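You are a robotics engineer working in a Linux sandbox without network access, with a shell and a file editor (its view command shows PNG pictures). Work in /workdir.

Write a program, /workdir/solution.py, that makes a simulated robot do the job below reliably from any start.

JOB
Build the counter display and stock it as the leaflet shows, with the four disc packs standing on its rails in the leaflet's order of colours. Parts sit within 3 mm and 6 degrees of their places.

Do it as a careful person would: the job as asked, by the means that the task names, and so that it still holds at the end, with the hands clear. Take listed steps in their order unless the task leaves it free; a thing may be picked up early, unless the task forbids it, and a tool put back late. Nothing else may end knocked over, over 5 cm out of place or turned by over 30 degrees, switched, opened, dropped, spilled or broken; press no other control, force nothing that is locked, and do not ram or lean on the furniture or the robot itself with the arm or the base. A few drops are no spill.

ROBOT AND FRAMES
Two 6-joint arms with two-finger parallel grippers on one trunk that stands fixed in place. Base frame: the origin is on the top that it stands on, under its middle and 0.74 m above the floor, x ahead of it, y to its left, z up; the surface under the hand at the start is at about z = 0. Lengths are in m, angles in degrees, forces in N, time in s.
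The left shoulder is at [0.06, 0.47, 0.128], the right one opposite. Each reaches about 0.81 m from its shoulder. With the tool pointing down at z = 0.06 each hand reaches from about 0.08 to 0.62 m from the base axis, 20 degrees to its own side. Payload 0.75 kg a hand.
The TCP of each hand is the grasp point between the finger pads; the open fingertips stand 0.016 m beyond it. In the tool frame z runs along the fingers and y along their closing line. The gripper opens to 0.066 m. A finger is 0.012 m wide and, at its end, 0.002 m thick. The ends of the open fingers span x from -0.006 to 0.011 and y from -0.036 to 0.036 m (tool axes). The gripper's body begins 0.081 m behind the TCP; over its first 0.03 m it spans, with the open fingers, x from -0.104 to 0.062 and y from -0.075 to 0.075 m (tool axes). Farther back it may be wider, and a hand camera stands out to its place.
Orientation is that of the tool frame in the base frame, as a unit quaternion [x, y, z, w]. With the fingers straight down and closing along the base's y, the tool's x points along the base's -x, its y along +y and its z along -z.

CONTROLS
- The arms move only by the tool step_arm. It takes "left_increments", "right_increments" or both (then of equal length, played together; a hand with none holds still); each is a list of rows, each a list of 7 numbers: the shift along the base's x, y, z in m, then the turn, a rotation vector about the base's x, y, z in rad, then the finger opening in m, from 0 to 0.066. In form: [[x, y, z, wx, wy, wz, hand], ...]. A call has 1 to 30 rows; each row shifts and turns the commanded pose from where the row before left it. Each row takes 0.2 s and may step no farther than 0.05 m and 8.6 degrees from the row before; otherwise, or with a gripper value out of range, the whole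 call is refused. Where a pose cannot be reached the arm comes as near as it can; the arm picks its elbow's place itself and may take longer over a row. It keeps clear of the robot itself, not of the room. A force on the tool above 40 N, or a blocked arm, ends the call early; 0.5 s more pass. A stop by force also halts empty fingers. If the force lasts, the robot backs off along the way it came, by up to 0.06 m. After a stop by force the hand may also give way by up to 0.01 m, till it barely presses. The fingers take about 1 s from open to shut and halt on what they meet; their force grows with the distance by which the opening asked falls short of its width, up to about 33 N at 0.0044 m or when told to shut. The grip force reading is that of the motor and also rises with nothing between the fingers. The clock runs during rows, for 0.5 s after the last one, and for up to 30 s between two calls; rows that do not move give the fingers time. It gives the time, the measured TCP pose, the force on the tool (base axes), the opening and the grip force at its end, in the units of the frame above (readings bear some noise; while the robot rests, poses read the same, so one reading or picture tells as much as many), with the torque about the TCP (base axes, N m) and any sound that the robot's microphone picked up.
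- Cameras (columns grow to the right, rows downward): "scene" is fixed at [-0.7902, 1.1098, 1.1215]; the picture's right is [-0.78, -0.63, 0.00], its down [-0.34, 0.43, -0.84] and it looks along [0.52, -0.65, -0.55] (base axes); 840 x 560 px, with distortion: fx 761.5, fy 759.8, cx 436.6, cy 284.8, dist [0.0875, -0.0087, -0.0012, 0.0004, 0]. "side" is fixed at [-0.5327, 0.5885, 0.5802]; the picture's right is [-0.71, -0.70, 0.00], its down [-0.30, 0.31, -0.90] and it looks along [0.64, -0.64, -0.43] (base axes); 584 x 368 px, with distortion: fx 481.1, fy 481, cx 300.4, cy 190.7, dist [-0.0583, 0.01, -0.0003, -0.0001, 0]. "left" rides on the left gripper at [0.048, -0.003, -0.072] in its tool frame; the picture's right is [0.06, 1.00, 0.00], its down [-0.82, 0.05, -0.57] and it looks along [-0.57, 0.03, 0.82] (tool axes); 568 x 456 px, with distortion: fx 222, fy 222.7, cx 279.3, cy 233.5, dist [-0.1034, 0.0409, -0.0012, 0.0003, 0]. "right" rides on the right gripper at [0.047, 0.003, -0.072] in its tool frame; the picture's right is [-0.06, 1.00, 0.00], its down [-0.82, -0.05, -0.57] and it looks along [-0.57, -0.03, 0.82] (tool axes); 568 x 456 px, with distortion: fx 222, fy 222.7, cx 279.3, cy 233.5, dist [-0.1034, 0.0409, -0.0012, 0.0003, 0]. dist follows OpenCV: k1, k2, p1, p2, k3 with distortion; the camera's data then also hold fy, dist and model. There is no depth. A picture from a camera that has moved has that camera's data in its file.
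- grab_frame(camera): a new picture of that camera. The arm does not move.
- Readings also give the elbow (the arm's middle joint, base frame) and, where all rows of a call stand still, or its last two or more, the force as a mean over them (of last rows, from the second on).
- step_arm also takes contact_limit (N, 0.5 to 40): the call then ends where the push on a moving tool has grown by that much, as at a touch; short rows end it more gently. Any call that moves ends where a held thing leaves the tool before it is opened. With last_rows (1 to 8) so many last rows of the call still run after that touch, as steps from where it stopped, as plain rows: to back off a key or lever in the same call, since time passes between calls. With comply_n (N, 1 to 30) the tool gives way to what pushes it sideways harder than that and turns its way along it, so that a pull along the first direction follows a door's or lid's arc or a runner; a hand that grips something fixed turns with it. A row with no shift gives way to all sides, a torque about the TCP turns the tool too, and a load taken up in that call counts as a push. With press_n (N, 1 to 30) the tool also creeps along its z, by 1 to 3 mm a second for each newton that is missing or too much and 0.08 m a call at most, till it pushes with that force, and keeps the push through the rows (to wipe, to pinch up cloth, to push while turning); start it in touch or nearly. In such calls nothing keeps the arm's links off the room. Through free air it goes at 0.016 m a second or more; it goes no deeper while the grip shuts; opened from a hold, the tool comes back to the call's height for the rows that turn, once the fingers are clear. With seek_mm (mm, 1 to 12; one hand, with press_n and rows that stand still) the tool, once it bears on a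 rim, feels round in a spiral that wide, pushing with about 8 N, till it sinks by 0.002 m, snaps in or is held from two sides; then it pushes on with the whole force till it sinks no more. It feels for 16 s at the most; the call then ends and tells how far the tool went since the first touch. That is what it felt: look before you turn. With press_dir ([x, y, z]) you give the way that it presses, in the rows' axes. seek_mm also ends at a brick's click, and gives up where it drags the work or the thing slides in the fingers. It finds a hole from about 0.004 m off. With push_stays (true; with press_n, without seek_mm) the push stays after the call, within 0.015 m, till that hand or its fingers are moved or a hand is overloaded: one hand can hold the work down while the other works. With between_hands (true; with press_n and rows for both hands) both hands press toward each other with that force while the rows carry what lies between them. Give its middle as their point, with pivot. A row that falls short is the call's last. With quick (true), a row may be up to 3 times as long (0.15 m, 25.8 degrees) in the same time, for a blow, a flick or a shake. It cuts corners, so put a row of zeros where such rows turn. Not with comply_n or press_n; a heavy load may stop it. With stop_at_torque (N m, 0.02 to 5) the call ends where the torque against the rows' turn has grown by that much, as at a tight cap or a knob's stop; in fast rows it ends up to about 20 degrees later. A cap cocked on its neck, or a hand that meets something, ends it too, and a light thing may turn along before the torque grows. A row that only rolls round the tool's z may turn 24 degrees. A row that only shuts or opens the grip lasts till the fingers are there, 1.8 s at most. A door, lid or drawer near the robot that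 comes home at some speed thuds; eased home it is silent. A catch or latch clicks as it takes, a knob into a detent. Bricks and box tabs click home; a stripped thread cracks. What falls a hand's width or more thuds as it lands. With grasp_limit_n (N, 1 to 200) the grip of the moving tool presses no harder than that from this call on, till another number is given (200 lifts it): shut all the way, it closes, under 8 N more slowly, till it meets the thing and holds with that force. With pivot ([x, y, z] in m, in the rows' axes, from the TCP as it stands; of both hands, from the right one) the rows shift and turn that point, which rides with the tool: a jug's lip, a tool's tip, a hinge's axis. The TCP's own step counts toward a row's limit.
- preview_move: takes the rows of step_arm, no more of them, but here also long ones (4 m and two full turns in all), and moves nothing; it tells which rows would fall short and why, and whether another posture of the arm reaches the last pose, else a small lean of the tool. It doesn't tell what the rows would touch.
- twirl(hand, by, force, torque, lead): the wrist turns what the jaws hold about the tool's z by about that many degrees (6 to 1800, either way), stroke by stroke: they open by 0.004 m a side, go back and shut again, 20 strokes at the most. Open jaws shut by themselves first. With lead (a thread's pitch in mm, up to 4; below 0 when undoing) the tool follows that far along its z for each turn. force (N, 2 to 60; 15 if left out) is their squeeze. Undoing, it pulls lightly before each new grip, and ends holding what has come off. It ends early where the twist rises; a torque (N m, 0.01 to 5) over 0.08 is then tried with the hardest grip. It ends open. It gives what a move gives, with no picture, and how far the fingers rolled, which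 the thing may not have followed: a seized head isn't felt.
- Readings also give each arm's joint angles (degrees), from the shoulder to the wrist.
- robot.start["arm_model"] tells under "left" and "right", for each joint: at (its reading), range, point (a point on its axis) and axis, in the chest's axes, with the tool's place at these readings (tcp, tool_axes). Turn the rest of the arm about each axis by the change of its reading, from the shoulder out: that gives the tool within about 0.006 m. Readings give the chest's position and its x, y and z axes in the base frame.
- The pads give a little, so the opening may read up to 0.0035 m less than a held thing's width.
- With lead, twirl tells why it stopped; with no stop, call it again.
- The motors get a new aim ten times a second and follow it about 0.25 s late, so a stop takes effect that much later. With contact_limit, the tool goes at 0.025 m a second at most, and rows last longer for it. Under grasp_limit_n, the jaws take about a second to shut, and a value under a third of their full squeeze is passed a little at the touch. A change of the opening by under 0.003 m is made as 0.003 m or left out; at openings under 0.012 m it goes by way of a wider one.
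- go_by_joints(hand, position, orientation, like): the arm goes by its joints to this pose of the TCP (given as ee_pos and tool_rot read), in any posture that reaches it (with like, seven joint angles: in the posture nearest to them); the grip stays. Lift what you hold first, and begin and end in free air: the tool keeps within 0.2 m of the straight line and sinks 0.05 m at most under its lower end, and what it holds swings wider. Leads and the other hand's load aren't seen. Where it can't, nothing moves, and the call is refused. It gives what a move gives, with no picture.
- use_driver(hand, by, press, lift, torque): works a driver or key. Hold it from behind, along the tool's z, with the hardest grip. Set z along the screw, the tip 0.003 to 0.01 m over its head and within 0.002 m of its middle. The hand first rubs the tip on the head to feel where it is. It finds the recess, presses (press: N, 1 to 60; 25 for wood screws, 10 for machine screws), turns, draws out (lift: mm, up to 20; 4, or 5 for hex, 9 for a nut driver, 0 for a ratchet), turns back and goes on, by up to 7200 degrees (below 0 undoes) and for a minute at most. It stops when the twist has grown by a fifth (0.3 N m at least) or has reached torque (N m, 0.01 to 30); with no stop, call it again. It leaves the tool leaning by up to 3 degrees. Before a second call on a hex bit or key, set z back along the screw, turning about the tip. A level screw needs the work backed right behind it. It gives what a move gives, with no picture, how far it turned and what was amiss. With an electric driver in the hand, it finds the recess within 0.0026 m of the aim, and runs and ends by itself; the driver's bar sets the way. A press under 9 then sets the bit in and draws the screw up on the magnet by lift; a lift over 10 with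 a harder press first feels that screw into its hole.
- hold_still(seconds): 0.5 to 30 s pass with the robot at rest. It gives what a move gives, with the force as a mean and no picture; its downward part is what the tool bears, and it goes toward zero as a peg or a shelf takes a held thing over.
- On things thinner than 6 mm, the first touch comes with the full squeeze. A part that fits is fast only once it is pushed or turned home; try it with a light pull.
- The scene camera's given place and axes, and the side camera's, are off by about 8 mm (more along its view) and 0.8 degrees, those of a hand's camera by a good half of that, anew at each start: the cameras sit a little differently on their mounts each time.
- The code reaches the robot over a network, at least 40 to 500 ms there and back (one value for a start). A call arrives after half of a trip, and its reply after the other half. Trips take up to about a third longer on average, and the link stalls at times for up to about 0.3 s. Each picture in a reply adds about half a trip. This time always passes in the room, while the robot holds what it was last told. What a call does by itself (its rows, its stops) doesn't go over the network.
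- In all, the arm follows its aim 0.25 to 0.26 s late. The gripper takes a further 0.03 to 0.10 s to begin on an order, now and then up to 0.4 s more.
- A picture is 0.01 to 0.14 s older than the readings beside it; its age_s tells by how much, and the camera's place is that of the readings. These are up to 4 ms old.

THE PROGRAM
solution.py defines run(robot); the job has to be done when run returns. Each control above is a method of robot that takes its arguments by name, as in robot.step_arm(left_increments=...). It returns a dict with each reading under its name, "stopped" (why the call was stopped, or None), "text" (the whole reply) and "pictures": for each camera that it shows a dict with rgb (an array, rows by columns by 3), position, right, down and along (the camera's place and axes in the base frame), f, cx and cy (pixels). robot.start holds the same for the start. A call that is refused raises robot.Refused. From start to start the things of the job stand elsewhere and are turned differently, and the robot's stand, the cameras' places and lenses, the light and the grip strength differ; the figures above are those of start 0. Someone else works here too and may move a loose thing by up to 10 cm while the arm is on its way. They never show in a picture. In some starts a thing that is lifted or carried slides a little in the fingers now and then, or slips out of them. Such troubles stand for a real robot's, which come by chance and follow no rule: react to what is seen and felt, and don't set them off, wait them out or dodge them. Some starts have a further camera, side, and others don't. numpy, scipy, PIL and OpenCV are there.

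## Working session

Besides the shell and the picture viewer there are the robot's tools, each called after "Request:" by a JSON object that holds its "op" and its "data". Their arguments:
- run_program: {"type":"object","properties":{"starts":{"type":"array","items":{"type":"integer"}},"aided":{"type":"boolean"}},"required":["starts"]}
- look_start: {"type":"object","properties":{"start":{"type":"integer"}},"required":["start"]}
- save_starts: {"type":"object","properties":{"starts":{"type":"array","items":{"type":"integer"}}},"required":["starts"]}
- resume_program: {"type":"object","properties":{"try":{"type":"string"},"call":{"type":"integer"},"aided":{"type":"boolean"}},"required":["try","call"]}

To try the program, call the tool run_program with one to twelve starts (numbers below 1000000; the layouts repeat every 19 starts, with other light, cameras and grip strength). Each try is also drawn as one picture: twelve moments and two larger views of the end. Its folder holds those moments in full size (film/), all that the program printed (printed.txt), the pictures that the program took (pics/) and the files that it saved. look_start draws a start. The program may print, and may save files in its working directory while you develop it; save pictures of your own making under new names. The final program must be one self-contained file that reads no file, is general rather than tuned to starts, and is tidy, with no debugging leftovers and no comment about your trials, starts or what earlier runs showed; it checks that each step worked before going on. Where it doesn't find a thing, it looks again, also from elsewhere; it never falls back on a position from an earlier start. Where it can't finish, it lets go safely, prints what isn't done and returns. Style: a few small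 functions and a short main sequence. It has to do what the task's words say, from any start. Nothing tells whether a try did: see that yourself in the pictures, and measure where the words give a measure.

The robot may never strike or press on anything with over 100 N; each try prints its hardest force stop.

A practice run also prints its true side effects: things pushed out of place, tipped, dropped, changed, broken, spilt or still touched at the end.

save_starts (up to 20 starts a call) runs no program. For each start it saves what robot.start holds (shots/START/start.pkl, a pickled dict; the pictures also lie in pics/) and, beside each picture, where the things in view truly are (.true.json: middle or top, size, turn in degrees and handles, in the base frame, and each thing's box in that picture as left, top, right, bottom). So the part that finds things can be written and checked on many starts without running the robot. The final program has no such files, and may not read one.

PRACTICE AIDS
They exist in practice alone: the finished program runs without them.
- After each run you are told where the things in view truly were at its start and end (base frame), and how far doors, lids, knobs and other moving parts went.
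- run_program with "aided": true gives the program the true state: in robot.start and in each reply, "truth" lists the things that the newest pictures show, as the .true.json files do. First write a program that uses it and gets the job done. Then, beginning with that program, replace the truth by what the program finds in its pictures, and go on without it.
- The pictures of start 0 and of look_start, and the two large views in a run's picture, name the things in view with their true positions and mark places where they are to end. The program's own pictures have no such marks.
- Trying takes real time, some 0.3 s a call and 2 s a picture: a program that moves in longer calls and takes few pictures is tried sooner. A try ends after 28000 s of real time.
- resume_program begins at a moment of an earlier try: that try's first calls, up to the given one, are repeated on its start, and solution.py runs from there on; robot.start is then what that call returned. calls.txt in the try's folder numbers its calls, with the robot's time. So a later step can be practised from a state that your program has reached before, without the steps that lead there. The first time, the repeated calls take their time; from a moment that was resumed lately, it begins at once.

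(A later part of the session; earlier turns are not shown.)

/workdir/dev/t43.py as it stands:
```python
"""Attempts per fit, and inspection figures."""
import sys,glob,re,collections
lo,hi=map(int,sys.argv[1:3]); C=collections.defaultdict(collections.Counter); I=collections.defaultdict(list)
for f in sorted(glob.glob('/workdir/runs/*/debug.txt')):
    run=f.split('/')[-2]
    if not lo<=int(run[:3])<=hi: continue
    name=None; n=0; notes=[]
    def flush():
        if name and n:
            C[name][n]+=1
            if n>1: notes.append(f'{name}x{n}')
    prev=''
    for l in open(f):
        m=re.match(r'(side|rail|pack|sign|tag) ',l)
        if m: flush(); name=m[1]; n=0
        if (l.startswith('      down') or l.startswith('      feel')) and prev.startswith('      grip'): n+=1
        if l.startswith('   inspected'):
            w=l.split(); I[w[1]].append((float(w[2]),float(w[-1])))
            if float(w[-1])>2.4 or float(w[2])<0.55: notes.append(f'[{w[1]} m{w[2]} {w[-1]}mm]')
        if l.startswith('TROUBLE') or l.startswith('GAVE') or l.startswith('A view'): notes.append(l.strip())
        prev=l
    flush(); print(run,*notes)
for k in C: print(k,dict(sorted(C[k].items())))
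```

Request:
{"op": "run_program", "data": {"starts": [121,122,123,124,125,126,127,128,129,130,131]}}

```text
start 121: the program ran to its end; ended at 1496 s after 510 calls; force stops 0; side effects: none; picture: runs/044_start121/film.png
truly, at the start (base frame, m): display base middle [0.288, 0.023, 0.011], turned -79.0 degrees; display side middle [0.381, 0.321, 0.069], turned -103.0 degrees; display side middle [0.369, 0.267, 0.069], turned -103.0 degrees; price tag middle [0.353, 0.218, 0.025], turned -103.0 degrees; header sign middle [0.213, 0.33, 0.035], turned -77.0 degrees; beaded rail middle [0.226, -0.29, 0.019], turned -95.0 degrees; beaded rail middle [0.278, -0.294, 0.019], turned -95.0 degrees; disc pack middle [0.449, -0.369, 0.035], turned -87.0 degrees; disc pack middle [0.462, -0.296, 0.035], turned 0.0 degrees; disc pack middle [0.111, -0.076, 0.035], turned 24.0 degrees; disc pack middle [0.421, -0.047, 0.035], turned -2.0 degrees; parts rack middle [0.364, 0.268, 0.01], turned -103.0 degrees; pack rest middle [0.37, -0.245, 0.007], turned -90.0 degrees; leaflet middle [0.569, -0.001, 0.133], turned -92.0 degrees; rail rest middle [0.252, -0.292, 0.011], turned -95.0 degrees; sign rest middle [0.213, 0.33, 0.008], turned -77.0 degrees
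truly, at the end (base frame, m): display base middle [0.288, 0.022, 0.011], turned -79.0 degrees; display side middle [0.314, -0.072, 0.071], turned -79.0 degrees; display side middle [0.277, 0.119, 0.071], turned -79.0 degrees; price tag middle [0.229, 0.011, 0.027], turned -79.0 degrees; header sign middle [0.34, 0.032, 0.13], turned -79.0 degrees; beaded rail middle [0.305, 0.026, 0.042], turned 101.0 degrees; beaded rail middle [0.257, 0.016, 0.042], turned -79.0 degrees; disc pack middle [0.269, 0.082, 0.073], turned -79.0 degrees; disc pack middle [0.277, 0.042, 0.073], turned -79.0 degrees; disc pack middle [0.285, -0.001, 0.073], turned 101.0 degrees; disc pack middle [0.293, -0.042, 0.073], turned -79.0 degrees; sign rest middle [0.215, 0.33, 0.008], turned -77.0 degrees; rail rest middle [0.252, -0.292, 0.011], turned -95.0 degrees; parts rack middle [0.364, 0.269, 0.01], turned -102.0 degrees; pack rest middle [0.37, -0.245, 0.007], turned -90.0 degrees; clamp bar middle [0.215, -0.67, 0.016], turned -90.0 degrees
DONE 189

start 122: the program ran to its end; ended at 1431 s after 476 calls; force stops 0; side effects: none; picture: runs/044_start122/film.png
truly, at the start (base frame, m): display base middle [0.3, 0.028, 0.011], turned -89.0 degrees; display side middle [0.356, 0.321, 0.069], turned -86.0 degrees; display side middle [0.359, 0.266, 0.069], turned -86.0 degrees; price tag middle [0.358, 0.214, 0.025], turned -86.0 degrees; header sign middle [0.098, 0.186, 0.035], turned -126.0 degrees; beaded rail middle [0.195, -0.259, 0.019], turned -78.0 degrees; beaded rail middle [0.246, -0.248, 0.019], turned -78.0 degrees; disc pack middle [0.195, -0.027, 0.035], turned -173.0 degrees; disc pack middle [0.125, -0.018, 0.035], turned 108.0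 degrees; disc pack middle [0.25, -0.429, 0.035], turned -37.0 degrees; disc pack middle [0.446, -0.363, 0.035], turned 31.0 degrees; parts rack middle [0.354, 0.266, 0.01], turned -86.0 degrees; leaflet middle [0.567, 0.07, 0.133], turned -88.0 degrees; pack rest middle [0.37, -0.245, 0.007], turned -90.0 degrees; rail rest middle [0.22, -0.254, 0.011], turned -78.0 degrees; sign rest middle [0.098, 0.186, 0.008], turned -126.0 degrees
truly, at the end (base frame, m): display base middle [0.299, 0.029, 0.011], turned -89.0 degrees; display side middle [0.308, -0.068, 0.071], turned -89.0 degrees; display side middle [0.305, 0.126, 0.071], turned -89.0 degrees; price tag middle [0.239, 0.028, 0.027], turned -89.0 degrees; header sign middle [0.352, 0.029, 0.13], turned -89.0 degrees; beaded rail middle [0.267, 0.028, 0.042], turned -89.0 degrees; beaded rail middle [0.316, 0.029, 0.042], turned -89.0 degrees; disc pack middle [0.291, 0.091, 0.073], turned -89.0 degrees; disc pack middle [0.291, 0.049, 0.073], turned -89.0 degrees; disc pack middle [0.292, 0.008, 0.073], turned -89.0 degrees; disc pack middle [0.293, -0.033, 0.073], turned -89.0 degrees; rail rest middle [0.22, -0.254, 0.011], turned -78.0 degrees; parts rack middle [0.353, 0.266, 0.01], turned -86.0 degrees; pack rest middle [0.37, -0.245, 0.007], turned -90.0 degrees; clamp bar middle [0.215, -0.67, 0.016], turned -90.0 degrees; sign rest middle [0.095, 0.189, 0.008], turned -127.0 degrees
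DONE 187

start 123: the program ran to its end; ended at 1468 s after 501 calls; force stops 0; side effects: none; picture: runs/044_start123/film.png
truly, at the start (base frame, m): display base middle [0.219, -0.027, 0.011], turned -146.0 degrees; display side middle [0.417, 0.304, 0.069], turned -86.0 degrees; display side middle [0.421, 0.249, 0.069], turned -86.0 degrees; price tag middle [0.42, 0.197, 0.025], turned -86.0 degrees; header sign middle [0.291, 0.272, 0.035], turned -66.0 degrees; beaded rail middle [0.264, -0.301, 0.019], turned -85.0 degrees; beaded rail middle [0.316, -0.297, 0.019], turned -85.0 degrees; disc pack middle [0.536, -0.453, 0.035], turned -123.0 degrees; disc pack middle [0.43, -0.065, 0.035], turned -136.0 degrees; disc pack middle [0.53, -0.378, 0.035], turned -73.0 degrees; disc pack middle [0.145, -0.229, 0.035], turned 8.0 degrees; rail rest middle [0.289, -0.299, 0.011], turned -85.0 degrees; pack rest middle [0.42, -0.295, 0.007], turned -90.0 degrees; sign rest middle [0.291, 0.272, 0.008], turned -66.0 degrees; parts rack middle [0.416, 0.249, 0.01], turned -86.0 degrees; leaflet middle [0.617, 0.02, 0.133], turned -88.0 degrees
truly, at the end (base frame, m): display base middle [0.219, -0.027, 0.011], turned -146.0 degrees; display side middle [0.304, 0.021, 0.071], turned -146.0 degrees; display side middle [0.143, -0.087, 0.071], turned -146.0 degrees; price tag middle [0.186, 0.023, 0.027], turned -146.0 degrees; header sign middle [0.248, -0.07, 0.13], turned -146.0 degrees; beaded rail middle [0.229, -0.04, 0.042], turned -146.0 degrees; beaded rail middle [0.202, 0.001, 0.042], turned 34.0 degrees; disc pack middle [0.268, 0.015, 0.073], turned -146.0 degrees; disc pack middle [0.232, -0.009, 0.073], turned -146.0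 degrees; disc pack middle [0.199, -0.031, 0.073], turned -146.0 degrees; disc pack middle [0.164, -0.054, 0.073], turned 34.0 degrees; rail rest middle [0.29, -0.299, 0.011], turned -85.0 degrees; sign rest middle [0.29, 0.271, 0.008], turned -66.0 degrees; pack rest middle [0.42, -0.295, 0.007], turned -90.0 degrees; parts rack middle [0.414, 0.254, 0.01], turned -85.0 degrees; clamp bar middle [0.265, -0.72, 0.016], turned -90.0 degrees
DONE 205

start 124: the program ran to its end; ended at 1357 s after 481 calls; force stops 0; side effects: none; picture: runs/044_start124/film.png
truly, at the start (base frame, m): display base middle [0.327, 0.02, 0.011], turned -98.0 degrees; display side middle [0.392, 0.348, 0.069], turned -110.0 degrees; display side middle [0.374, 0.297, 0.069], turned -110.0 degrees; price tag middle [0.351, 0.25, 0.025], turned -110.0 degrees; header sign middle [0.191, 0.203, 0.035], turned -84.0 degrees; beaded rail middle [0.223, -0.243, 0.019], turned -95.0 degrees; beaded rail middle [0.275, -0.247, 0.019], turned -95.0 degrees; disc pack middle [0.089, -0.141, 0.035], turned -40.0 degrees; disc pack middle [0.434, -0.179, 0.035], turned -17.0 degrees; disc pack middle [0.514, -0.241, 0.035], turned -98.0 degrees; disc pack middle [0.142, 0.012, 0.035], turned 74.0 degrees; pack rest middle [0.37, -0.245, 0.007], turned -90.0 degrees; rail rest middle [0.248, -0.245, 0.011], turned -95.0 degrees; sign rest middle [0.191, 0.203, 0.008], turned -84.0 degrees; parts rack middle [0.369, 0.298, 0.01], turned -110.0 degrees; leaflet middle [0.569, 0.02, 0.133], turned -90.0 degrees
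truly, at the end (base frame, m): display base middle [0.328, 0.024, 0.011], turned -97.0 degrees; display side middle [0.348, 0.119, 0.071], turned -97.0 degrees; display side middle [0.323, -0.073, 0.071], turned -97.0 degrees; price tag middle [0.268, 0.031, 0.027], turned -97.0 degrees; header sign middle [0.38, 0.017, 0.13], turned -97.0 degrees; beaded rail middle [0.296, 0.028, 0.042], turned -97.0 degrees; beaded rail middle [0.345, 0.022, 0.042], turned 83.0 degrees; disc pack middle [0.328, 0.087, 0.073], turned 83.0 degrees; disc pack middle [0.323, 0.046, 0.073], turned -97.0 degrees; disc pack middle [0.318, 0.005, 0.073], turned -97.0 degrees; disc pack middle [0.312, -0.037, 0.073], turned 83.0 degrees; parts rack middle [0.368, 0.302, 0.01], turned -110.0 degrees; rail rest middle [0.25, -0.245, 0.011], turned -95.0 degrees; sign rest middle [0.191, 0.203, 0.008], turned -84.0 degrees; pack rest middle [0.37, -0.245, 0.007], turned -90.0 degrees; clamp bar middle [0.215, -0.67, 0.016], turned -90.0 degrees
DONE 183

start 125: the program ran to its end; ended at 1311 s after 473 calls; force stops 0; side effects: none; picture: runs/044_start125/film.png
truly, at the start (base frame, m): display base middle [0.245, 0.012, 0.011], turned 157.0 degrees; display side middle [0.34, 0.317, 0.069], turned -59.0 degrees; display side middle [0.368, 0.27, 0.069], turned -59.0 degrees; price tag middle [0.39, 0.222, 0.025], turned -59.0 degrees; header sign middle [0.211, 0.316, 0.035], turned -99.0 degrees; beaded rail middle [0.215, -0.245, 0.019], turned -90.0 degrees; beaded rail middle [0.267, -0.245, 0.019], turned -90.0 degrees; disc pack middle [0.467, -0.441, 0.035], turned 178.0 degrees; disc pack middle [0.487, -0.271, 0.035], turned 151.0 degrees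; disc pack middle [0.318, -0.31, 0.035], turned 14.0 degrees; disc pack middle [0.114, -0.158, 0.035], turned 86.0 degrees; pack rest middle [0.37, -0.245, 0.007], turned -90.0 degrees; parts rack middle [0.364, 0.267, 0.01], turned -59.0 degrees; rail rest middle [0.24, -0.245, 0.011], turned -90.0 degrees; leaflet middle [0.556, 0.002, 0.133], turned -91.0 degrees; sign rest middle [0.211, 0.316, 0.008], turned -99.0 degrees
truly, at the end (base frame, m): display base middle [0.246, 0.012, 0.011], turned 156.0 degrees; display side middle [0.154, 0.044, 0.071], turned 157.0 degrees; display side middle [0.332, -0.034, 0.071], turned 156.0 degrees; price tag middle [0.27, 0.067, 0.027], turned 156.0 degrees; header sign middle [0.225, -0.036, 0.13], turned 156.0 degrees; beaded rail middle [0.239, -0.004, 0.042], turned -24.0 degrees; beaded rail middle [0.259, 0.041, 0.042], turned -24.0 degrees; disc pack middle [0.306, -0.006, 0.073], turned -24.0 degrees; disc pack middle [0.268, 0.011, 0.073], turned -24.0 degrees; disc pack middle [0.229, 0.027, 0.073], turned -24.0 degrees; disc pack middle [0.192, 0.044, 0.073], turned 156.0 degrees; sign rest middle [0.212, 0.316, 0.008], turned -98.0 degrees; rail rest middle [0.241, -0.245, 0.011], turned -90.0 degrees; parts rack middle [0.363, 0.269, 0.01], turned -58.0 degrees; pack rest middle [0.37, -0.245, 0.007], turned -90.0 degrees; clamp bar middle [0.215, -0.67, 0.016], turned -90.0 degrees
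DONE 194

start 126: the program ran to its end; ended at 1625 s after 544 calls; force stops 0; side effects: none; picture: runs/044_start126/film.png
truly, at the start (base frame, m): display base middle [0.252, 0.024, 0.011], turned -3.0 degrees; display side middle [0.411, 0.274, 0.069], turned -93.0 degrees; display side middle [0.408, 0.219, 0.069], turned -93.0 degrees; price tag middle [0.4, 0.168, 0.025], turned -93.0 degrees; header sign middle [0.209, 0.25, 0.035], turned -99.0 degrees; beaded rail middle [0.191, -0.204, 0.019], turned -119.0 degrees; beaded rail middle [0.236, -0.229, 0.019], turned -119.0 degrees; disc pack middle [0.499, -0.412, 0.035], turned -74.0 degrees; disc pack middle [0.504, -0.262, 0.035], turned 174.0 degrees; disc pack middle [0.383, -0.41, 0.035], turned -115.0 degrees; disc pack middle [0.417, -0.17, 0.04], turned -86.0 degrees; parts rack middle [0.403, 0.219, 0.01], turned -93.0 degrees; pack rest middle [0.42, -0.198, 0.007], turned -86.0 degrees; leaflet middle [0.592, 0.02, 0.133], turned -93.0 degrees; rail rest middle [0.212, -0.216, 0.011], turned -119.0 degrees; sign rest middle [0.209, 0.25, 0.008], turned -99.0 degrees
truly, at the end (base frame, m): display base middle [0.25, 0.024, 0.011], turned -4.0 degrees; display side middle [0.347, 0.025, 0.071], turned -4.0 degrees; display side middle [0.154, 0.037, 0.071], turned -4.0 degrees; price tag middle [0.246, -0.036, 0.027], turned -3.0 degrees; header sign middle [0.253, 0.076, 0.13], turned -4.0 degrees; beaded rail middle [0.251, 0.041, 0.042], turned -4.0 degrees; beaded rail middle [0.248, -0.008, 0.042], turned -4.0 degrees; disc pack middle [0.188, 0.02, 0.073], turned -4.0 degrees; disc pack middle [0.228, 0.018, 0.073], turned 177.0 degrees; disc pack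 middle [0.271, 0.015, 0.073], turned 176.0 degrees; disc pack middle [0.311, 0.013, 0.073], turned -4.0 degrees; sign rest middle [0.21, 0.249, 0.008], turned -98.0 degrees; rail rest middle [0.213, -0.217, 0.011], turned -119.0 degrees; clamp bar middle [0.265, -0.67, 0.016], turned -90.0 degrees; punch carrier middle [0.16, -0.67, 0.017], turned -90.0 degrees; parts rack middle [0.402, 0.22, 0.01], turned -93.0 degrees
DONE 234

start 127: the program ran to its end; ended at 1350 s after 473 calls; force stops 0; side effects: none; picture: runs/044_start127/film.png
truly, at the start (base frame, m): display base middle [0.363, -0.025, 0.011], turned -91.0 degrees; display side middle [0.419, 0.252, 0.069], turned -94.0 degrees; display side middle [0.415, 0.197, 0.069], turned -94.0 degrees; price tag middle [0.406, 0.146, 0.025], turned -94.0 degrees; header sign middle [0.181, 0.131, 0.035], turned -63.0 degrees; beaded rail middle [0.253, -0.327, 0.019], turned -88.0 degrees; beaded rail middle [0.305, -0.325, 0.019], turned -88.0 degrees; disc pack middle [0.077, -0.088, 0.035], turned -174.0 degrees; disc pack middle [0.493, -0.06, 0.035], turned -171.0 degrees; disc pack middle [0.527, -0.295, 0.035], turned 35.0 degrees; disc pack middle [0.235, -0.131, 0.035], turned 171.0 degrees; parts rack middle [0.41, 0.198, 0.01], turned -94.0 degrees; pack rest middle [0.42, -0.295, 0.007], turned -90.0 degrees; sign rest middle [0.181, 0.131, 0.008], turned -63.0 degrees; rail rest middle [0.279, -0.326, 0.011], turned -88.0 degrees; leaflet middle [0.624, -0.014, 0.133], turned -91.0 degrees
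truly, at the end (base frame, m): display base middle [0.363, -0.025, 0.011], turned -91.0 degrees; display side middle [0.368, -0.122, 0.071], turned -91.0 degrees; display side middle [0.373, 0.072, 0.071], turned -91.0 degrees; price tag middle [0.303, -0.023, 0.027], turned -91.0 degrees; header sign middle [0.416, -0.026, 0.13], turned -91.0 degrees; beaded rail middle [0.38, -0.025, 0.042], turned 89.0 degrees; beaded rail middle [0.331, -0.024, 0.042], turned 89.0 degrees; disc pack middle [0.357, 0.039, 0.073], turned 89.0 degrees; disc pack middle [0.356, -0.002, 0.073], turned 89.0 degrees; disc pack middle [0.355, -0.046, 0.073], turned 89.0 degrees; disc pack middle [0.354, -0.087, 0.073], turned 89.0 degrees; rail rest middle [0.279, -0.326, 0.011], turned -88.0 degrees; pack rest middle [0.42, -0.295, 0.007], turned -90.0 degrees; parts rack middle [0.409, 0.2, 0.01], turned -94.0 degrees; clamp bar middle [0.265, -0.72, 0.016], turned -90.0 degrees; sign rest middle [0.18, 0.13, 0.008], turned -63.0 degrees
DONE 182

start 128: the program ran to its end; ended at 1692 s after 540 calls; force stops 0; side effects: none; picture: runs/044_start128/film.png
truly, at the start (base frame, m): display base middle [0.338, 0.004, 0.011], turned -11.0 degrees; display side middle [0.392, 0.26, 0.069], turned -97.0 degrees; display side middle [0.385, 0.205, 0.069], turned -97.0 degrees; price tag middle [0.374, 0.154, 0.025], turned -97.0 degrees; header sign middle [0.23, 0.239, 0.035], turned -84.0 degrees; beaded rail middle [0.208, -0.22, 0.019], turned -86.0 degrees; beaded rail middle [0.26, -0.216, 0.019], turned -86.0 degrees; disc pack middle [0.347, -0.475, 0.035], turned 36.0 degrees; disc pack middle [0.361, -0.238, 0.035], turned 175.0 degrees;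 disc pack middle [0.536, -0.304, 0.035], turned -158.0 degrees; disc pack middle [0.556, -0.454, 0.035], turned -125.0 degrees; pack rest middle [0.413, -0.26, 0.007], turned -92.0 degrees; rail rest middle [0.233, -0.218, 0.011], turned -86.0 degrees; parts rack middle [0.38, 0.206, 0.01], turned -97.0 degrees; sign rest middle [0.23, 0.239, 0.008], turned -84.0 degrees; leaflet middle [0.605, 0.019, 0.133], turned -85.0 degrees
truly, at the end (base frame, m): display base middle [0.165, 0.064, 0.011], turned -42.0 degrees; display side middle [0.243, 0.005, 0.071], turned -42.0 degrees; display side middle [0.098, 0.134, 0.071], turned -42.0 degrees; price tag middle [0.126, 0.02, 0.027], turned -42.0 degrees; header sign middle [0.201, 0.103, 0.13], turned -42.0 degrees; beaded rail middle [0.177, 0.076, 0.042], turned -42.0 degrees; beaded rail middle [0.145, 0.04, 0.042], turned 138.0 degrees; disc pack middle [0.114, 0.1, 0.073], turned -42.0 degrees; disc pack middle [0.144, 0.073, 0.073], turned -42.0 degrees; disc pack middle [0.175, 0.045, 0.073], turned 138.0 degrees; disc pack middle [0.207, 0.017, 0.073], turned -42.0 degrees; sign rest middle [0.229, 0.239, 0.008], turned -84.0 degrees; rail rest middle [0.233, -0.219, 0.011], turned -86.0 degrees; pack rest middle [0.413, -0.26, 0.007], turned -92.0 degrees; parts rack middle [0.38, 0.204, 0.01], turned -97.0 degrees; clamp bar middle [0.265, -0.72, 0.016], turned -90.0 degrees
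TROUBLE 109 0 the left arm was stopped: stopped in row 3 (left hand): the held thing left the tool; the commanded pose is now the measured one
DONE 274

start 129: the program ran to its end; ended at 1357 s after 488 calls; force stops 0; side effects: none; picture: runs/044_start129/film.png
truly, at the start (base frame, m): display base middle [0.375, 0.032, 0.011], turned -92.0 degrees; display side middle [0.408, 0.315, 0.069], turned -101.0 degrees; display side middle [0.397, 0.261, 0.069], turned -101.0 degrees; price tag middle [0.382, 0.211, 0.025], turned -101.0 degrees; header sign middle [0.205, 0.207, 0.035], turned -65.0 degrees; beaded rail middle [0.257, -0.25, 0.019], turned -99.0 degrees; beaded rail middle [0.308, -0.258, 0.019], turned -99.0 degrees; disc pack middle [0.236, -0.034, 0.035], turned 140.0 degrees; disc pack middle [0.536, -0.43, 0.035], turned -70.0 degrees; disc pack middle [0.155, -0.125, 0.035], turned -28.0 degrees; disc pack middle [0.556, -0.159, 0.035], turned 170.0 degrees; rail rest middle [0.282, -0.254, 0.011], turned -99.0 degrees; pack rest middle [0.42, -0.245, 0.007], turned -90.0 degrees; parts rack middle [0.392, 0.262, 0.01], turned -101.0 degrees; sign rest middle [0.205, 0.207, 0.008], turned -65.0 degrees; leaflet middle [0.606, 0.114, 0.133], turned -93.0 degrees
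truly, at the end (base frame, m): display base middle [0.373, 0.036, 0.011], turned -93.0 degrees; display side middle [0.385, 0.133, 0.071], turned -93.0 degrees; display side middle [0.376, -0.061, 0.071], turned -93.0 degrees; price tag middle [0.313, 0.039, 0.027], turned -93.0 degrees; header sign middle [0.426, 0.034, 0.13], turned 87.0 degrees; beaded rail middle [0.39, 0.036, 0.042], turned 87.0 degrees; beaded rail middle [0.341, 0.038, 0.042], turned -93.0 degrees; disc pack middle [0.368, 0.099, 0.073], turned -93.0 degrees; disc pack middle [0.366, 0.059, 0.073], turned 87.0 degrees; disc pack middle [0.365, 0.017, 0.073], turned 87.0 degrees; disc pack middle [0.363, -0.025, 0.073], turned -93.0 degrees; rail rest middle [0.284, -0.254, 0.011], turned -99.0 degrees; sign rest middle [0.205, 0.207, 0.008], turned -65.0 degrees; parts rack middle [0.392, 0.265, 0.01], turned -100.0 degrees; clamp bar middle [0.265, -0.67, 0.016], turned -90.0 degrees; punch carrier middle [0.16, -0.67, 0.017], turned -90.0 degrees
DONE 169

start 130: the program ran to its end; ended at 1524 s after 511 calls; force stops 0; side effects: none; picture: runs/044_start130/film.png
truly, at the start (base frame, m): display base middle [0.347, -0.043, 0.011], turned -88.0 degrees; display side middle [0.41, 0.273, 0.069], turned -85.0 degrees; display side middle [0.414, 0.218, 0.069], turned -85.0 degrees; price tag middle [0.413, 0.166, 0.025], turned -85.0 degrees; header sign middle [0.291, 0.262, 0.035], turned -107.0 degrees; beaded rail middle [0.268, -0.31, 0.019], turned -95.0 degrees; beaded rail middle [0.32, -0.314, 0.019], turned -95.0 degrees; disc pack middle [0.468, -0.089, 0.035], turned 26.0 degrees; disc pack middle [0.163, -0.033, 0.035], turned 164.0 degrees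; disc pack middle [0.488, -0.29, 0.035], turned 5.0 degrees; disc pack middle [0.574, -0.36, 0.035], turned 65.0 degrees; parts rack middle [0.409, 0.218, 0.01], turned -85.0 degrees; pack rest middle [0.42, -0.295, 0.007], turned -90.0 degrees; rail rest middle [0.293, -0.312, 0.011], turned -95.0 degrees; sign rest middle [0.291, 0.262, 0.008], turned -107.0 degrees; leaflet middle [0.619, -0.03, 0.133], turned -90.0 degrees
truly, at the end (base frame, m): display base middle [0.346, -0.043, 0.011], turned -88.0 degrees; display side middle [0.357, -0.14, 0.071], turned -88.0 degrees; display side middle [0.351, 0.054, 0.071], turned -88.0 degrees; price tag middle [0.286, -0.045, 0.027], turned -88.0 degrees; header sign middle [0.399, -0.041, 0.13], turned -88.0 degrees; beaded rail middle [0.363, -0.042, 0.042], turned -88.0 degrees; beaded rail middle [0.314, -0.043, 0.042], turned -88.0 degrees; disc pack middle [0.337, 0.02, 0.073], turned -88.0 degrees; disc pack middle [0.338, -0.023, 0.073], turned 92.0 degrees; disc pack middle [0.339, -0.062, 0.073], turned -88.0 degrees; disc pack middle [0.341, -0.105, 0.073], turned -88.0 degrees; rail rest middle [0.294, -0.312, 0.011], turned -94.0 degrees; sign rest middle [0.29, 0.263, 0.008], turned -106.0 degrees; pack rest middle [0.42, -0.295, 0.007], turned -90.0 degrees; parts rack middle [0.409, 0.219, 0.01], turned -85.0 degrees; clamp bar middle [0.265, -0.72, 0.016], turned -90.0 degrees
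DONE 187

start 131: the program ran to its end; ended at 1488 s after 512 calls; force stops 0; side effects: none; picture: runs/044_start131/film.png
truly, at the start (base frame, m): display base middle [0.308, -0.034, 0.011], turned -94.0 degrees; display side middle [0.401, 0.262, 0.069], turned -72.0 degrees; display side middle [0.418, 0.21, 0.069], turned -72.0 degrees; price tag middle [0.43, 0.159, 0.025], turned -72.0 degrees; header sign middle [0.189, 0.226, 0.035], turned -58.0 degrees; beaded rail middle [0.275, -0.307, 0.019], turned -82.0 degrees; beaded rail middle [0.326, -0.3, 0.019], turned -82.0 degrees; disc pack middle [0.098, -0.133, 0.035], turned -136.0 degrees; disc pack middle [0.438, -0.127, 0.035], turned 170.0 degrees; disc pack middle [0.537, -0.365, 0.035], turned 157.0 degrees; disc pack middle [0.055, -0.268, 0.035], turned 13.0 degrees; pack rest middle [0.42, -0.295, 0.007], turned -90.0 degrees; rail rest middle [0.3, -0.303, 0.011], turned -82.0 degrees; parts rack middle [0.413, 0.208, 0.01], turned -72.0 degrees; leaflet middle [0.598, 0.007, 0.133], turned -90.0 degrees; sign rest middle [0.189, 0.226, 0.008], turned -58.0 degrees
truly, at the end (base frame, m): display base middle [0.307, -0.033, 0.011], turned -94.0 degrees; display side middle [0.307, -0.13, 0.071], turned -94.0 degrees; display side middle [0.321, 0.063, 0.071], turned -94.0 degrees; price tag middle [0.247, -0.028, 0.027], turned -94.0 degrees; header sign middle [0.359, -0.036, 0.13], turned 86.0 degrees; beaded rail middle [0.324, -0.034, 0.042], turned 86.0 degrees; beaded rail middle [0.275, -0.03, 0.042], turned 86.0 degrees; disc pack middle [0.304, 0.03, 0.073], turned -94.0 degrees; disc pack middle [0.301, -0.011, 0.073], turned -94.0 degrees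; disc pack middle [0.298, -0.052, 0.073], turned 86.0 degrees; disc pack middle [0.295, -0.094, 0.073], turned 86.0 degrees; rail rest middle [0.3, -0.303, 0.011], turned -82.0 degrees; sign rest middle [0.189, 0.226, 0.008], turned -58.0 degrees; pack rest middle [0.42, -0.295, 0.007], turned -90.0 degrees; parts rack middle [0.412, 0.21, 0.01], turned -72.0 degrees; clamp bar middle [0.265, -0.72, 0.016], turned -90.0 degrees
DONE 195
```

```bash
cd /workdir; python dev/t43.py 44 44
```

```text
044_start121 packx2
044_start122 signx2
044_start123
044_start124 sidex2
044_start125
044_start126 [pack m0.9 3.5mm] [pack m0.86 3.4mm] [pack m0.84 3.4mm]
044_start127
044_start128 TROUBLE 109 0 the left arm was stopped: stopped in row 3 (left hand): the held thing left the tool; the commanded pose is now the measured one
044_start129
044_start130
044_start131
side {1: 21, 2: 1}
rail {1: 22}
pack {1: 44, 2: 1}
sign {1: 10, 2: 1}
tag {1: 11}
```

```bash
cd /workdir; ls runs/044_start126 | grep -v ck_ ; ls runs/044_start126/film | head -40; ls dev | tr '\n' ' '
```

```text
calls.txt
debug.txt
film
film.png
log.jsonl
my
pics
printed.txt
solution.py
start.pkl
00_0s.png
01_40s.png
02_105s.png
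03_156s.png
04_259s.png
05_366s.png
06_578s.png
07_815s.png
08_1005s.png
09_1182s.png
10_1462s.png
11_1625s.png
__pycache__ build.sh clean.py dv.py fake.py geo.py jl.py main.py maps.py mont.py ov.py plot.py rec.py rect.py replay.py rp.py runner.py rv.py sv.py t1.py t10.py t11.py t12.py t13.py t14.py t15.py t16.py t17.py t2.py t20.py t21.py t22.py t23.py t24.py t25.py t26.py t27.py t28.py t29.py t3.py t30.py t31.py t32.py t33.py t34.py t35.py t36.py t37.py t38.py t39.py t4.py t40.py t41.py t42.py t43.py t5.py t6.py t7.py t8.py t9.py tag_insp.json tri.py up.py x_tag.py xlib.py xp.py zoom.py # NOTES (dev)
```

```bash
cd /workdir; grep -n "3\.[45]$" -B22 -A40 runs/044_start126/debug.txt | cut -c1-170 | head -90; echo; sed -n 12,32p runs/044_start128/debug.txt | cut -c1-220
```

```text
189-      display 0.69 [ 0.2 -0.1 -0.   0.1 -0.1  0.5] 0.73 [0.2 0.3 0.3] 0.69 [-0.4 -0.2  0.3]
190-   inspected sign 0.76 [-0.1 -0.2  0.3  0.2  0.  -0.1] 0.6
191-CHECKPOINT 436 fit 8
192-tag   0.32 left 0.92 grip 1 left 0.34 grip 1  10 14
193-   pick rack 0.81 [-1.1  0.2  0.1  0.1 -0.1 -0.1]
194-   pick tag 0.77 [-1.3  0.2  0.   0.3  0.1 -0.2]
195-      shut [ 0.1 -0.5  1.5  0.3  0.1  0.3] 0.0032
196-      approach (130, 100, 70, 28)
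197-      display 0.68 [ 0.3 -0.5  0.1  0.1  0.  -0.4] 0.68 [-0.1 -0.   0.2]
198-      approach (43, 36, 28)
199-      display 0.55 [0.  0.4 0.1 0.  0.1 0.2] 0.44 [-0.3 -0.5  0.3] 0.65 [-0.1  0.4 -0.2]
200-      grip 0.6 [ 2.2 -0.8 -0.4 -0.9 -0.9  0.6]
201-      down [-1.5 -5.1 -0.3 -9.9 11.8  0.8]
202-      drag [  0.7   0.9  -3.  -10.1  11.9   0.6]
203-      yaw [ 1.   1.  -3.5 -9.7 11.7  1.3]
204-      deeper [ 1.2  1.5 -4.2  0.1  7.4 -0.1]
205-      deeper [ 0.7  0.8 -5.9 -0.   5.4  0.4]
206-      display 0.69 [-0.6  0.1  0.2  0.1  0.   0. ] 0.74 [-0.   0.2 -0.1] 0.65 [ 0.  -0.1 -0. ]
207-   inspected tag 0.68 [ 0.2 -0.7  0.7  0.1 -0.   0.1] 1.0
208-CHECKPOINT 478 fit 9
209-      display 0.66 [ 0.9  0.2  0.5 -0.1  0.  -0.1] 0.69 [-0.2 -0.1 -0. ] 0.62 [ 0.1 -0.1  0.2]
210-   inspected pack 0.8 [ 0.1  0.2 -0.5 -0.5 -0.1  0.4] 0.5
211:   inspected pack 0.9 [ 0.   0.9  0.3 -0.3  4.1 -4.1] 3.5
212-   inspected pack 0.88 [ 1.1  0.4 -0.2  0.1 -0.   0.2] 1.2
213-   inspected pack 0.82 [-0.6  0.4  0.1  1.1 -0.   0.2] 0.9
214-   inspected sign 0.83 [-0.8 -0.   0.2  0.1  0.2  0. ] 0.9
215-      display 0.56 [-0.2 -0.3  0.1 -0.1  0.1  0. ] 0.71 [ 0.2  0.3 -0.1] 0.62 [ 0.2  0.3 -0.1] 0.65 [-0.7 -0.6 -0.1] 0.64 [-0.8 -0.4  0.1]
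216:   inspected pack 0.86 [ 0.4  0.9  0.3 -0.2  3.  -4.1] 3.4
217-      display 0.62 [-0.  -0.1 -0.1 -0.1 -0.   0. ] 0.71 [0.  0.1 0.1] 0.62 [0.1 0.1 0.1] 0.64 [0.  0.1 0.1] 0.64 [0.  0.1 0.1] 0.72 [-1.2 -0.5 -0.1] 0.64 [ 0.1 -0.2  
218:   inspected pack 0.84 [ 0.4  1.   0.5 -0.4  3.  -4.1] 3.4
219-pack  0.36 right 0.49 grip 0 right 0.74 grip 0  10 4
220-   pick pack 0.91 [0.1 0.3 1.  0.  0.1 0.1]
221-   pick pack 0.92 [0.1 0.3 1.2 0.1 0.2 0.2]
222-      shut [ 0.2 -0.3  1.8 -0.1  0.1 -0.4] 0.0187
223-      approach (130, 100, 70, 28)
224-      display 0.68 [-0.5 -0.  -0.   0.   0.   0. ] 0.68 [-0.  0.  0.]
225-      approach (43, 36, 28)
226-      display 0.56 [ 0.1  0.1 -0.3 -0.2  0.  -0. ] 0.80 [ 0.3  0.9 -0.4] 0.52 [-0.2 -0.3  0.4]
227-      grip 0.78 [ 0.3  0.6 -1.4  0.5 -0.4 -0.3]
228-      feel [0. 0.] [ 1.4  0.8  9.5  0.3 -0.2 -0.3] 0
229-      feel [0. 0.] [-0.2  0.5  4.   0.2 -0.   0. ] 0.3
230-      feel [0. 0.] [-0.5  1.  -0.1  0.2 -0.   0. ] 0.0
231-      display 0.57 [ 0.2 -0.1  0.  -0.1  0.  -0. ] 0.80 [ 0.3  0.9 -0.2] 0.56 [ 0.  -0.1  0.4]
232-      grip 0.79 [-0.2 -0.6 -0.7 -2.1  0.5  0.6]
233-   set pack [-1.   0.2 -0.9 -1.8  0.5  0.7] 1.6
234-      display 0.66 [-0.4  0.2  0.3  0.1 -0.1 -0. ] 0.74 [-0.  -0.1 -0.1] 0.61 [0.3 0.1 0.2]
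235-   inspected pack 0.89 [-0.9  0.2 -0.1 10.4 -0.3  0.3] 1.2
236-CHECKPOINT 538 fit 5
237-      display 0.64 [-0.5 -0.2  0.1  0.2 -0.  -0. ] 0.68 [-0.2  0.1  0.1] 0.66 [0.5 0.  0.1]
238-   inspected pack 0.84 [ 0.3  0.3  0.  -0.4 -0.2  0.1] 0.4
239-   inspected pack 0.86 [-0.9  0.1  0.4 -0.4 -0.7  0.2] 1.3
240-   inspected pack 0.82 [ 1.1  0.3 -0.1  0.2  0.4 -0.2] 1.4
241-   inspected pack 0.81 [-0.6  0.4  0.1  0.  -0.4 -0.2] 0.9
242-   inspected sign 0.83 [-0.1  0.3 -0.2  0.2  0.1 -0. ] 0.4
243-DONE 234

CHECKPOINT 78 stock
   workability 0.0
   drag 0.3 ('left', 17, array([0.202, 0.042]), -18)
   pick base 0.81 [-0.2 -0.5 -0.2 -0.6  0.1 -0.2]
   pick base 0.81 [-0.1 -0.6 -0.4 -0.7  0.1 -0.2]
      shut [-1.8 -0.1 -3.3 -0.3 -0.2 -0.5] 0.0177
  ! 108 stopped in row 3 (left hand): the held thing left the tool; the commanded pose is now the measured one ['stopped in row 3 (left hand): the held thing left the tool; the commanded pose is now the measured one']
Looking again, as the left arm was stopped: stopped in row 3 (left hand): the held thing left the tool; the commanded pose is now the measured one.
CHECKPOINT 109 trouble
TROUBLE 109 0 the left arm was stopped: stopped in row 3 (left hand): the held thing left the tool; the commanded pose is now the measured one
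   found base walnut 0.81 0.52 [0.204 0.001 0.011]
   workability 0.0
   drag 0.57 ('left', 7, array([0.167, 0.072]), -40)
   pick base 0.89 [0.7 0.9 0.3 0.1 0.2 0.1]
   pick base 0.89 [0.7 0.9 0.4 0.3 0.2 0.1]
      shut [-0.2  0.8  1.1  0.  -0.2  0.1] 0.018
side  0.78 left 0.88 grip 12 left 0.88 grip 12  47 16
   pick rack 0.84 [-0.3  0.4  1.   0.   0.2  0.1]
   pick side 0.83 [-0.3  0.5  1.1  0.1  0.2  0.2]
      shut [-1.1 -1.5  1.8  0.  -0.4  0.2] 0.0077
      approach (130, 100, 70, 28)
```

```bash
cd /workdir; cat dev/fake.py | head -80
```

```text
from dv import *
class Fake:
    Refused=RuntimeError
    def __init__(s,n):
        s.start=shot(n)[0]; s.T={h:toolT(s.start,h) for h in('left','right')}; s.op={h:.066 for h in s.T}; s.rows=0
        s.M={h:inv(s.T[h])@camera_pose(s.start['pictures'][h]) for h in s.T}
    def step_arm(s,**k):
        for h in s.T:
            for r in k.get(h+'_increments',[]):
                assert np.linalg.norm(r[:3])<.05 and np.linalg.norm(r[3:6])<8.6*DEG,r
                s.T[h]=pose(Rotation.from_rotvec(r[3:6]).as_matrix()@s.T[h][:3,:3],s.T[h][:3,3]+r[:3]); s.op[h]=r[6]; s.rows+=1
        d={'stopped':None,'text':''}
        for h in s.T: d.update({h+'_ee_pos':s.T[h][:3,3].tolist(),h+'_tool_rot':Rotation.from_matrix(s.T[h][:3,:3]).as_quat().tolist(),h+'_opening':s.op[h]})
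        return d
    def grab_frame(s,camera):
        C=s.T[camera]@s.M[camera]
        return {'text':'','pictures':{camera:dict(s.start['pictures'][camera],position=C[:3,3],right=C[:3,0],down=C[:3,1],along=C[:3,2])}}
```

```bash
cd /workdir; sed -n 1,54p src/h_plan.py; sed -n 135,200p src/h_plan.py
```

```text
# ---------------------------------------------------------------- choosing grips

class Grip:
    """The tool's pose in a part's frame, the width that it holds and the openings for coming and going.

    A final grip can set the part in; a flat one takes it by its edges where it lies on its face.
    """

    def __init__(self, tool, width, cost, play, spare, final=False, flat=False):
        self.tool, self.width, self.cost, self.final, self.flat = tool, width * MM, cost, final, flat
        self.loose, self.snug = (width + play) * MM, (width + min(play, spare)) * MM


def grips(shape, width, closing, spots, tilts, liked=0, final=True, play=14, spare=8, bite=7):
    """Grips across a part, the fingertips `bite` beyond one of the spots and tilted about their closing line."""
    found, across = [], {"x": turn("z", 90), "y": np.eye(4), "z": turn("x", 90)}[closing]
    for (rank, spot), tilt, flip in itertools.product(enumerate(spots), tilts, (0, 180)):
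        tool = shift(*spot) @ across @ turn("y", tilt) @ DOWN @ turn("z", flip) @ shift(-5, 0, bite - 17)
        if shape.distance(carry(tool, PALM_POINTS)).min() > 0.01:
            found.append(Grip(tool, width, 0.1 * (rank > 0) + abs(tilt - liked) / 300, play, spare, final))
    return found


def edge_grips(shape, normal, closing, *spans):
    """Grips across the edges of a part that lies flat; each span is a width and its middle in the part's plane."""
    found, axes = [], np.eye(3)
    n, y = "xyz".index(normal), axes["xyz".index(closing)]
    for (width, *middle), face, flip, tilt in itertools.product(spans, (1, -1), (1, -1), (0, -20, 20, -40, 40)):
        tool = pose(np.c_[np.cross(flip * y, face * axes[n]), flip * y, face * axes[n]], np.insert(middle, n, 0) * MM)
        tool = tool @ shift(z=shape.high[n] / MM) @ turn("y", tilt) @ shift(-6, 0, -17)
        found.append(Grip(tool, width, 0.2 + abs(tilt) / 100, min(10, WIDE / MM - width), 6, flat=True))
    return found


def spins(step):
    """The turns that leave a part looking the same: end for end, and in steps about its x."""
    return [turn("z", flip) @ turn("x", roll) for flip in (0, 180) for roll in range(0, 360, step)]


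GRIPS = {
    BASE: grips(BASE, 18.2, "x", [(-110.9, 0, -2), (110.9, 0, -2)], range(-30, 31, 15), play=4.5),
    SIDE: [*grips(SIDE, 9, "x", [(0, -10, 16)], range(-70, 31, 10), -20),
           *grips(SIDE, 9, "x", [(0, 50, 78), (0, 50, 50), (0, -10, 20)], range(-90, 91, 15), final=False),
           *edge_grips(SIDE, "x", "y", (30, 50, 55), (30, 50, 80)),
           *edge_grips(SIDE, "x", "z", (47, -10, 8.5))],
    RAIL: [*grips(RAIL, 18, "y", [(0, 0, -1)], range(-45, 46, 15)),
           *grips(RAIL, 18, "y", [(-41.5, 0, -1), (41.5, 0, -1)], range(-60, 61, 15), final=False)],
    DISC: [*grips(DISC, 20, "x", [(0, 0, 19)], [0], play=12),
           *edge_grips(DISC, "x", "y", (60, 0, 21))],
    SIGN: [*grips(SIGN, 4, "y", [(0, 0, 42), (-30, 0, 42), (30, 0, 42)], range(-60, 61, 15)),
           *grips(SIGN, 4, "y", [(-65, 0, 42), (65, 0, 42)], range(-60, 61, 15), final=False),
           *edge_grips(SIGN, "y", "z", (60, -15, 30), (60, 15, 30), (60, -50, 30), (60, 50, 30))],
    ways = [Way(a.score * b.score, a, b, None) for a in picks for b in sets if a.arm is b.arm and a.grip is b.grip]
    best = max(ways, key=lambda way: way.score, default=Way(0.0, None, None, None))
    passes = [(a, b, likeness) for a in picks for b in sets if a.arm is not b.arm for likeness in LIKENESSES[part.shape]
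              if -0.85 < a.grip.tool[:3, 2] @ (likeness @ b.grip.tool)[:3, 2] < 0.85]
    passes.sort(key=lambda pair: -pair[0].score * pair[1].score * RANDOM.uniform(0.6, 1))
    for a, b, likeness in passes[:400]:
        if 0.25 * a.score * b.score > best.score:
            score, place = meeting(part, a, b, likeness, things)
            best = max(best, Way(0.4 * a.score * b.score * score, a, b, (place, likeness)), key=lambda way: way.score)
    return best


def relay(arms, picks, sets, part, things):
    """A way that only passes the part to a hold from which the other arm can take it back in a better one."""
    for grip in sorted(GRIPS[part.shape], key=lambda grip: grip.cost + RANDOM.uniform(0, 0.3)):
        for arm in arms:
            between = [Hold(arm, grip, 1.0, None)]
            way = plan([hold for hold in picks if hold.arm is not arm], between, part, things)
            if way.score > 0.02 and plan(between, sets, part, things).score > 0.02:
                return way
    return None


def workability(arms, base_pose, jobs, things, least=0.0):
    """How well the worst of the jobs can be done with the base at a pose; gives up below `least`."""
    worst = 1.0
    for part, place, picks, built in jobs:
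        display = [Thing("base", BASE, base_pose)] + [Thing("part", shape, base_pose @ at) for shape, at in built]
        sets = holds(arms, part, base_pose @ place, things + display, True)
        passing = 0.0 if part.shape is TAG else 0.3
        scores = [a.score * b.score * (a.grip is b.grip if a.arm is b.arm else passing) for a in picks for b in sets]
        worst = min(worst, max(scores, default=0.0))
        if worst <= least:
            break
    return worst


def drags(base, hold, things, count=400):
    """Paths, grown at random, along which a hold can drag the base clear of everything."""
    def at(step):
        return shift(*step[:2]) @ base.pose @ turn("z", step[2] / 2)

    def within_reach(step):
        tool = at(step) @ hold.grip.tool
        return ease(hold.arm, [(tool, hold.grip.loose), (tool @ BACK, hold.grip.loose)], things) > 0.3

    rim = base.shape.points[base.shape.points[:, 2] < -0.001][::2]
    rim = np.vstack([rim + [0, 0, z] for z in (0.002, 0.02)])
    paths, room = [np.zeros((1, 3))], distance(carry(base.pose, rim), things)
    for _ in range(count * 4):
        towards = RANDOM.uniform(-200, 200, 3)
        path = min(paths, key=lambda path: norm(path[-1] - towards))
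        step = path[-1] + 18 * unit(towards - path[-1])
        wanted = min(0.014, room + 0.002 * (len(path) - 1))
        if len(paths) < count and distance(carry(at(step), rim), things) > wanted and within_reach(step):
            paths.append(np.vstack([path, step]))
    return [[at(step) for step in path[1:]] for path in paths[1:]]
```

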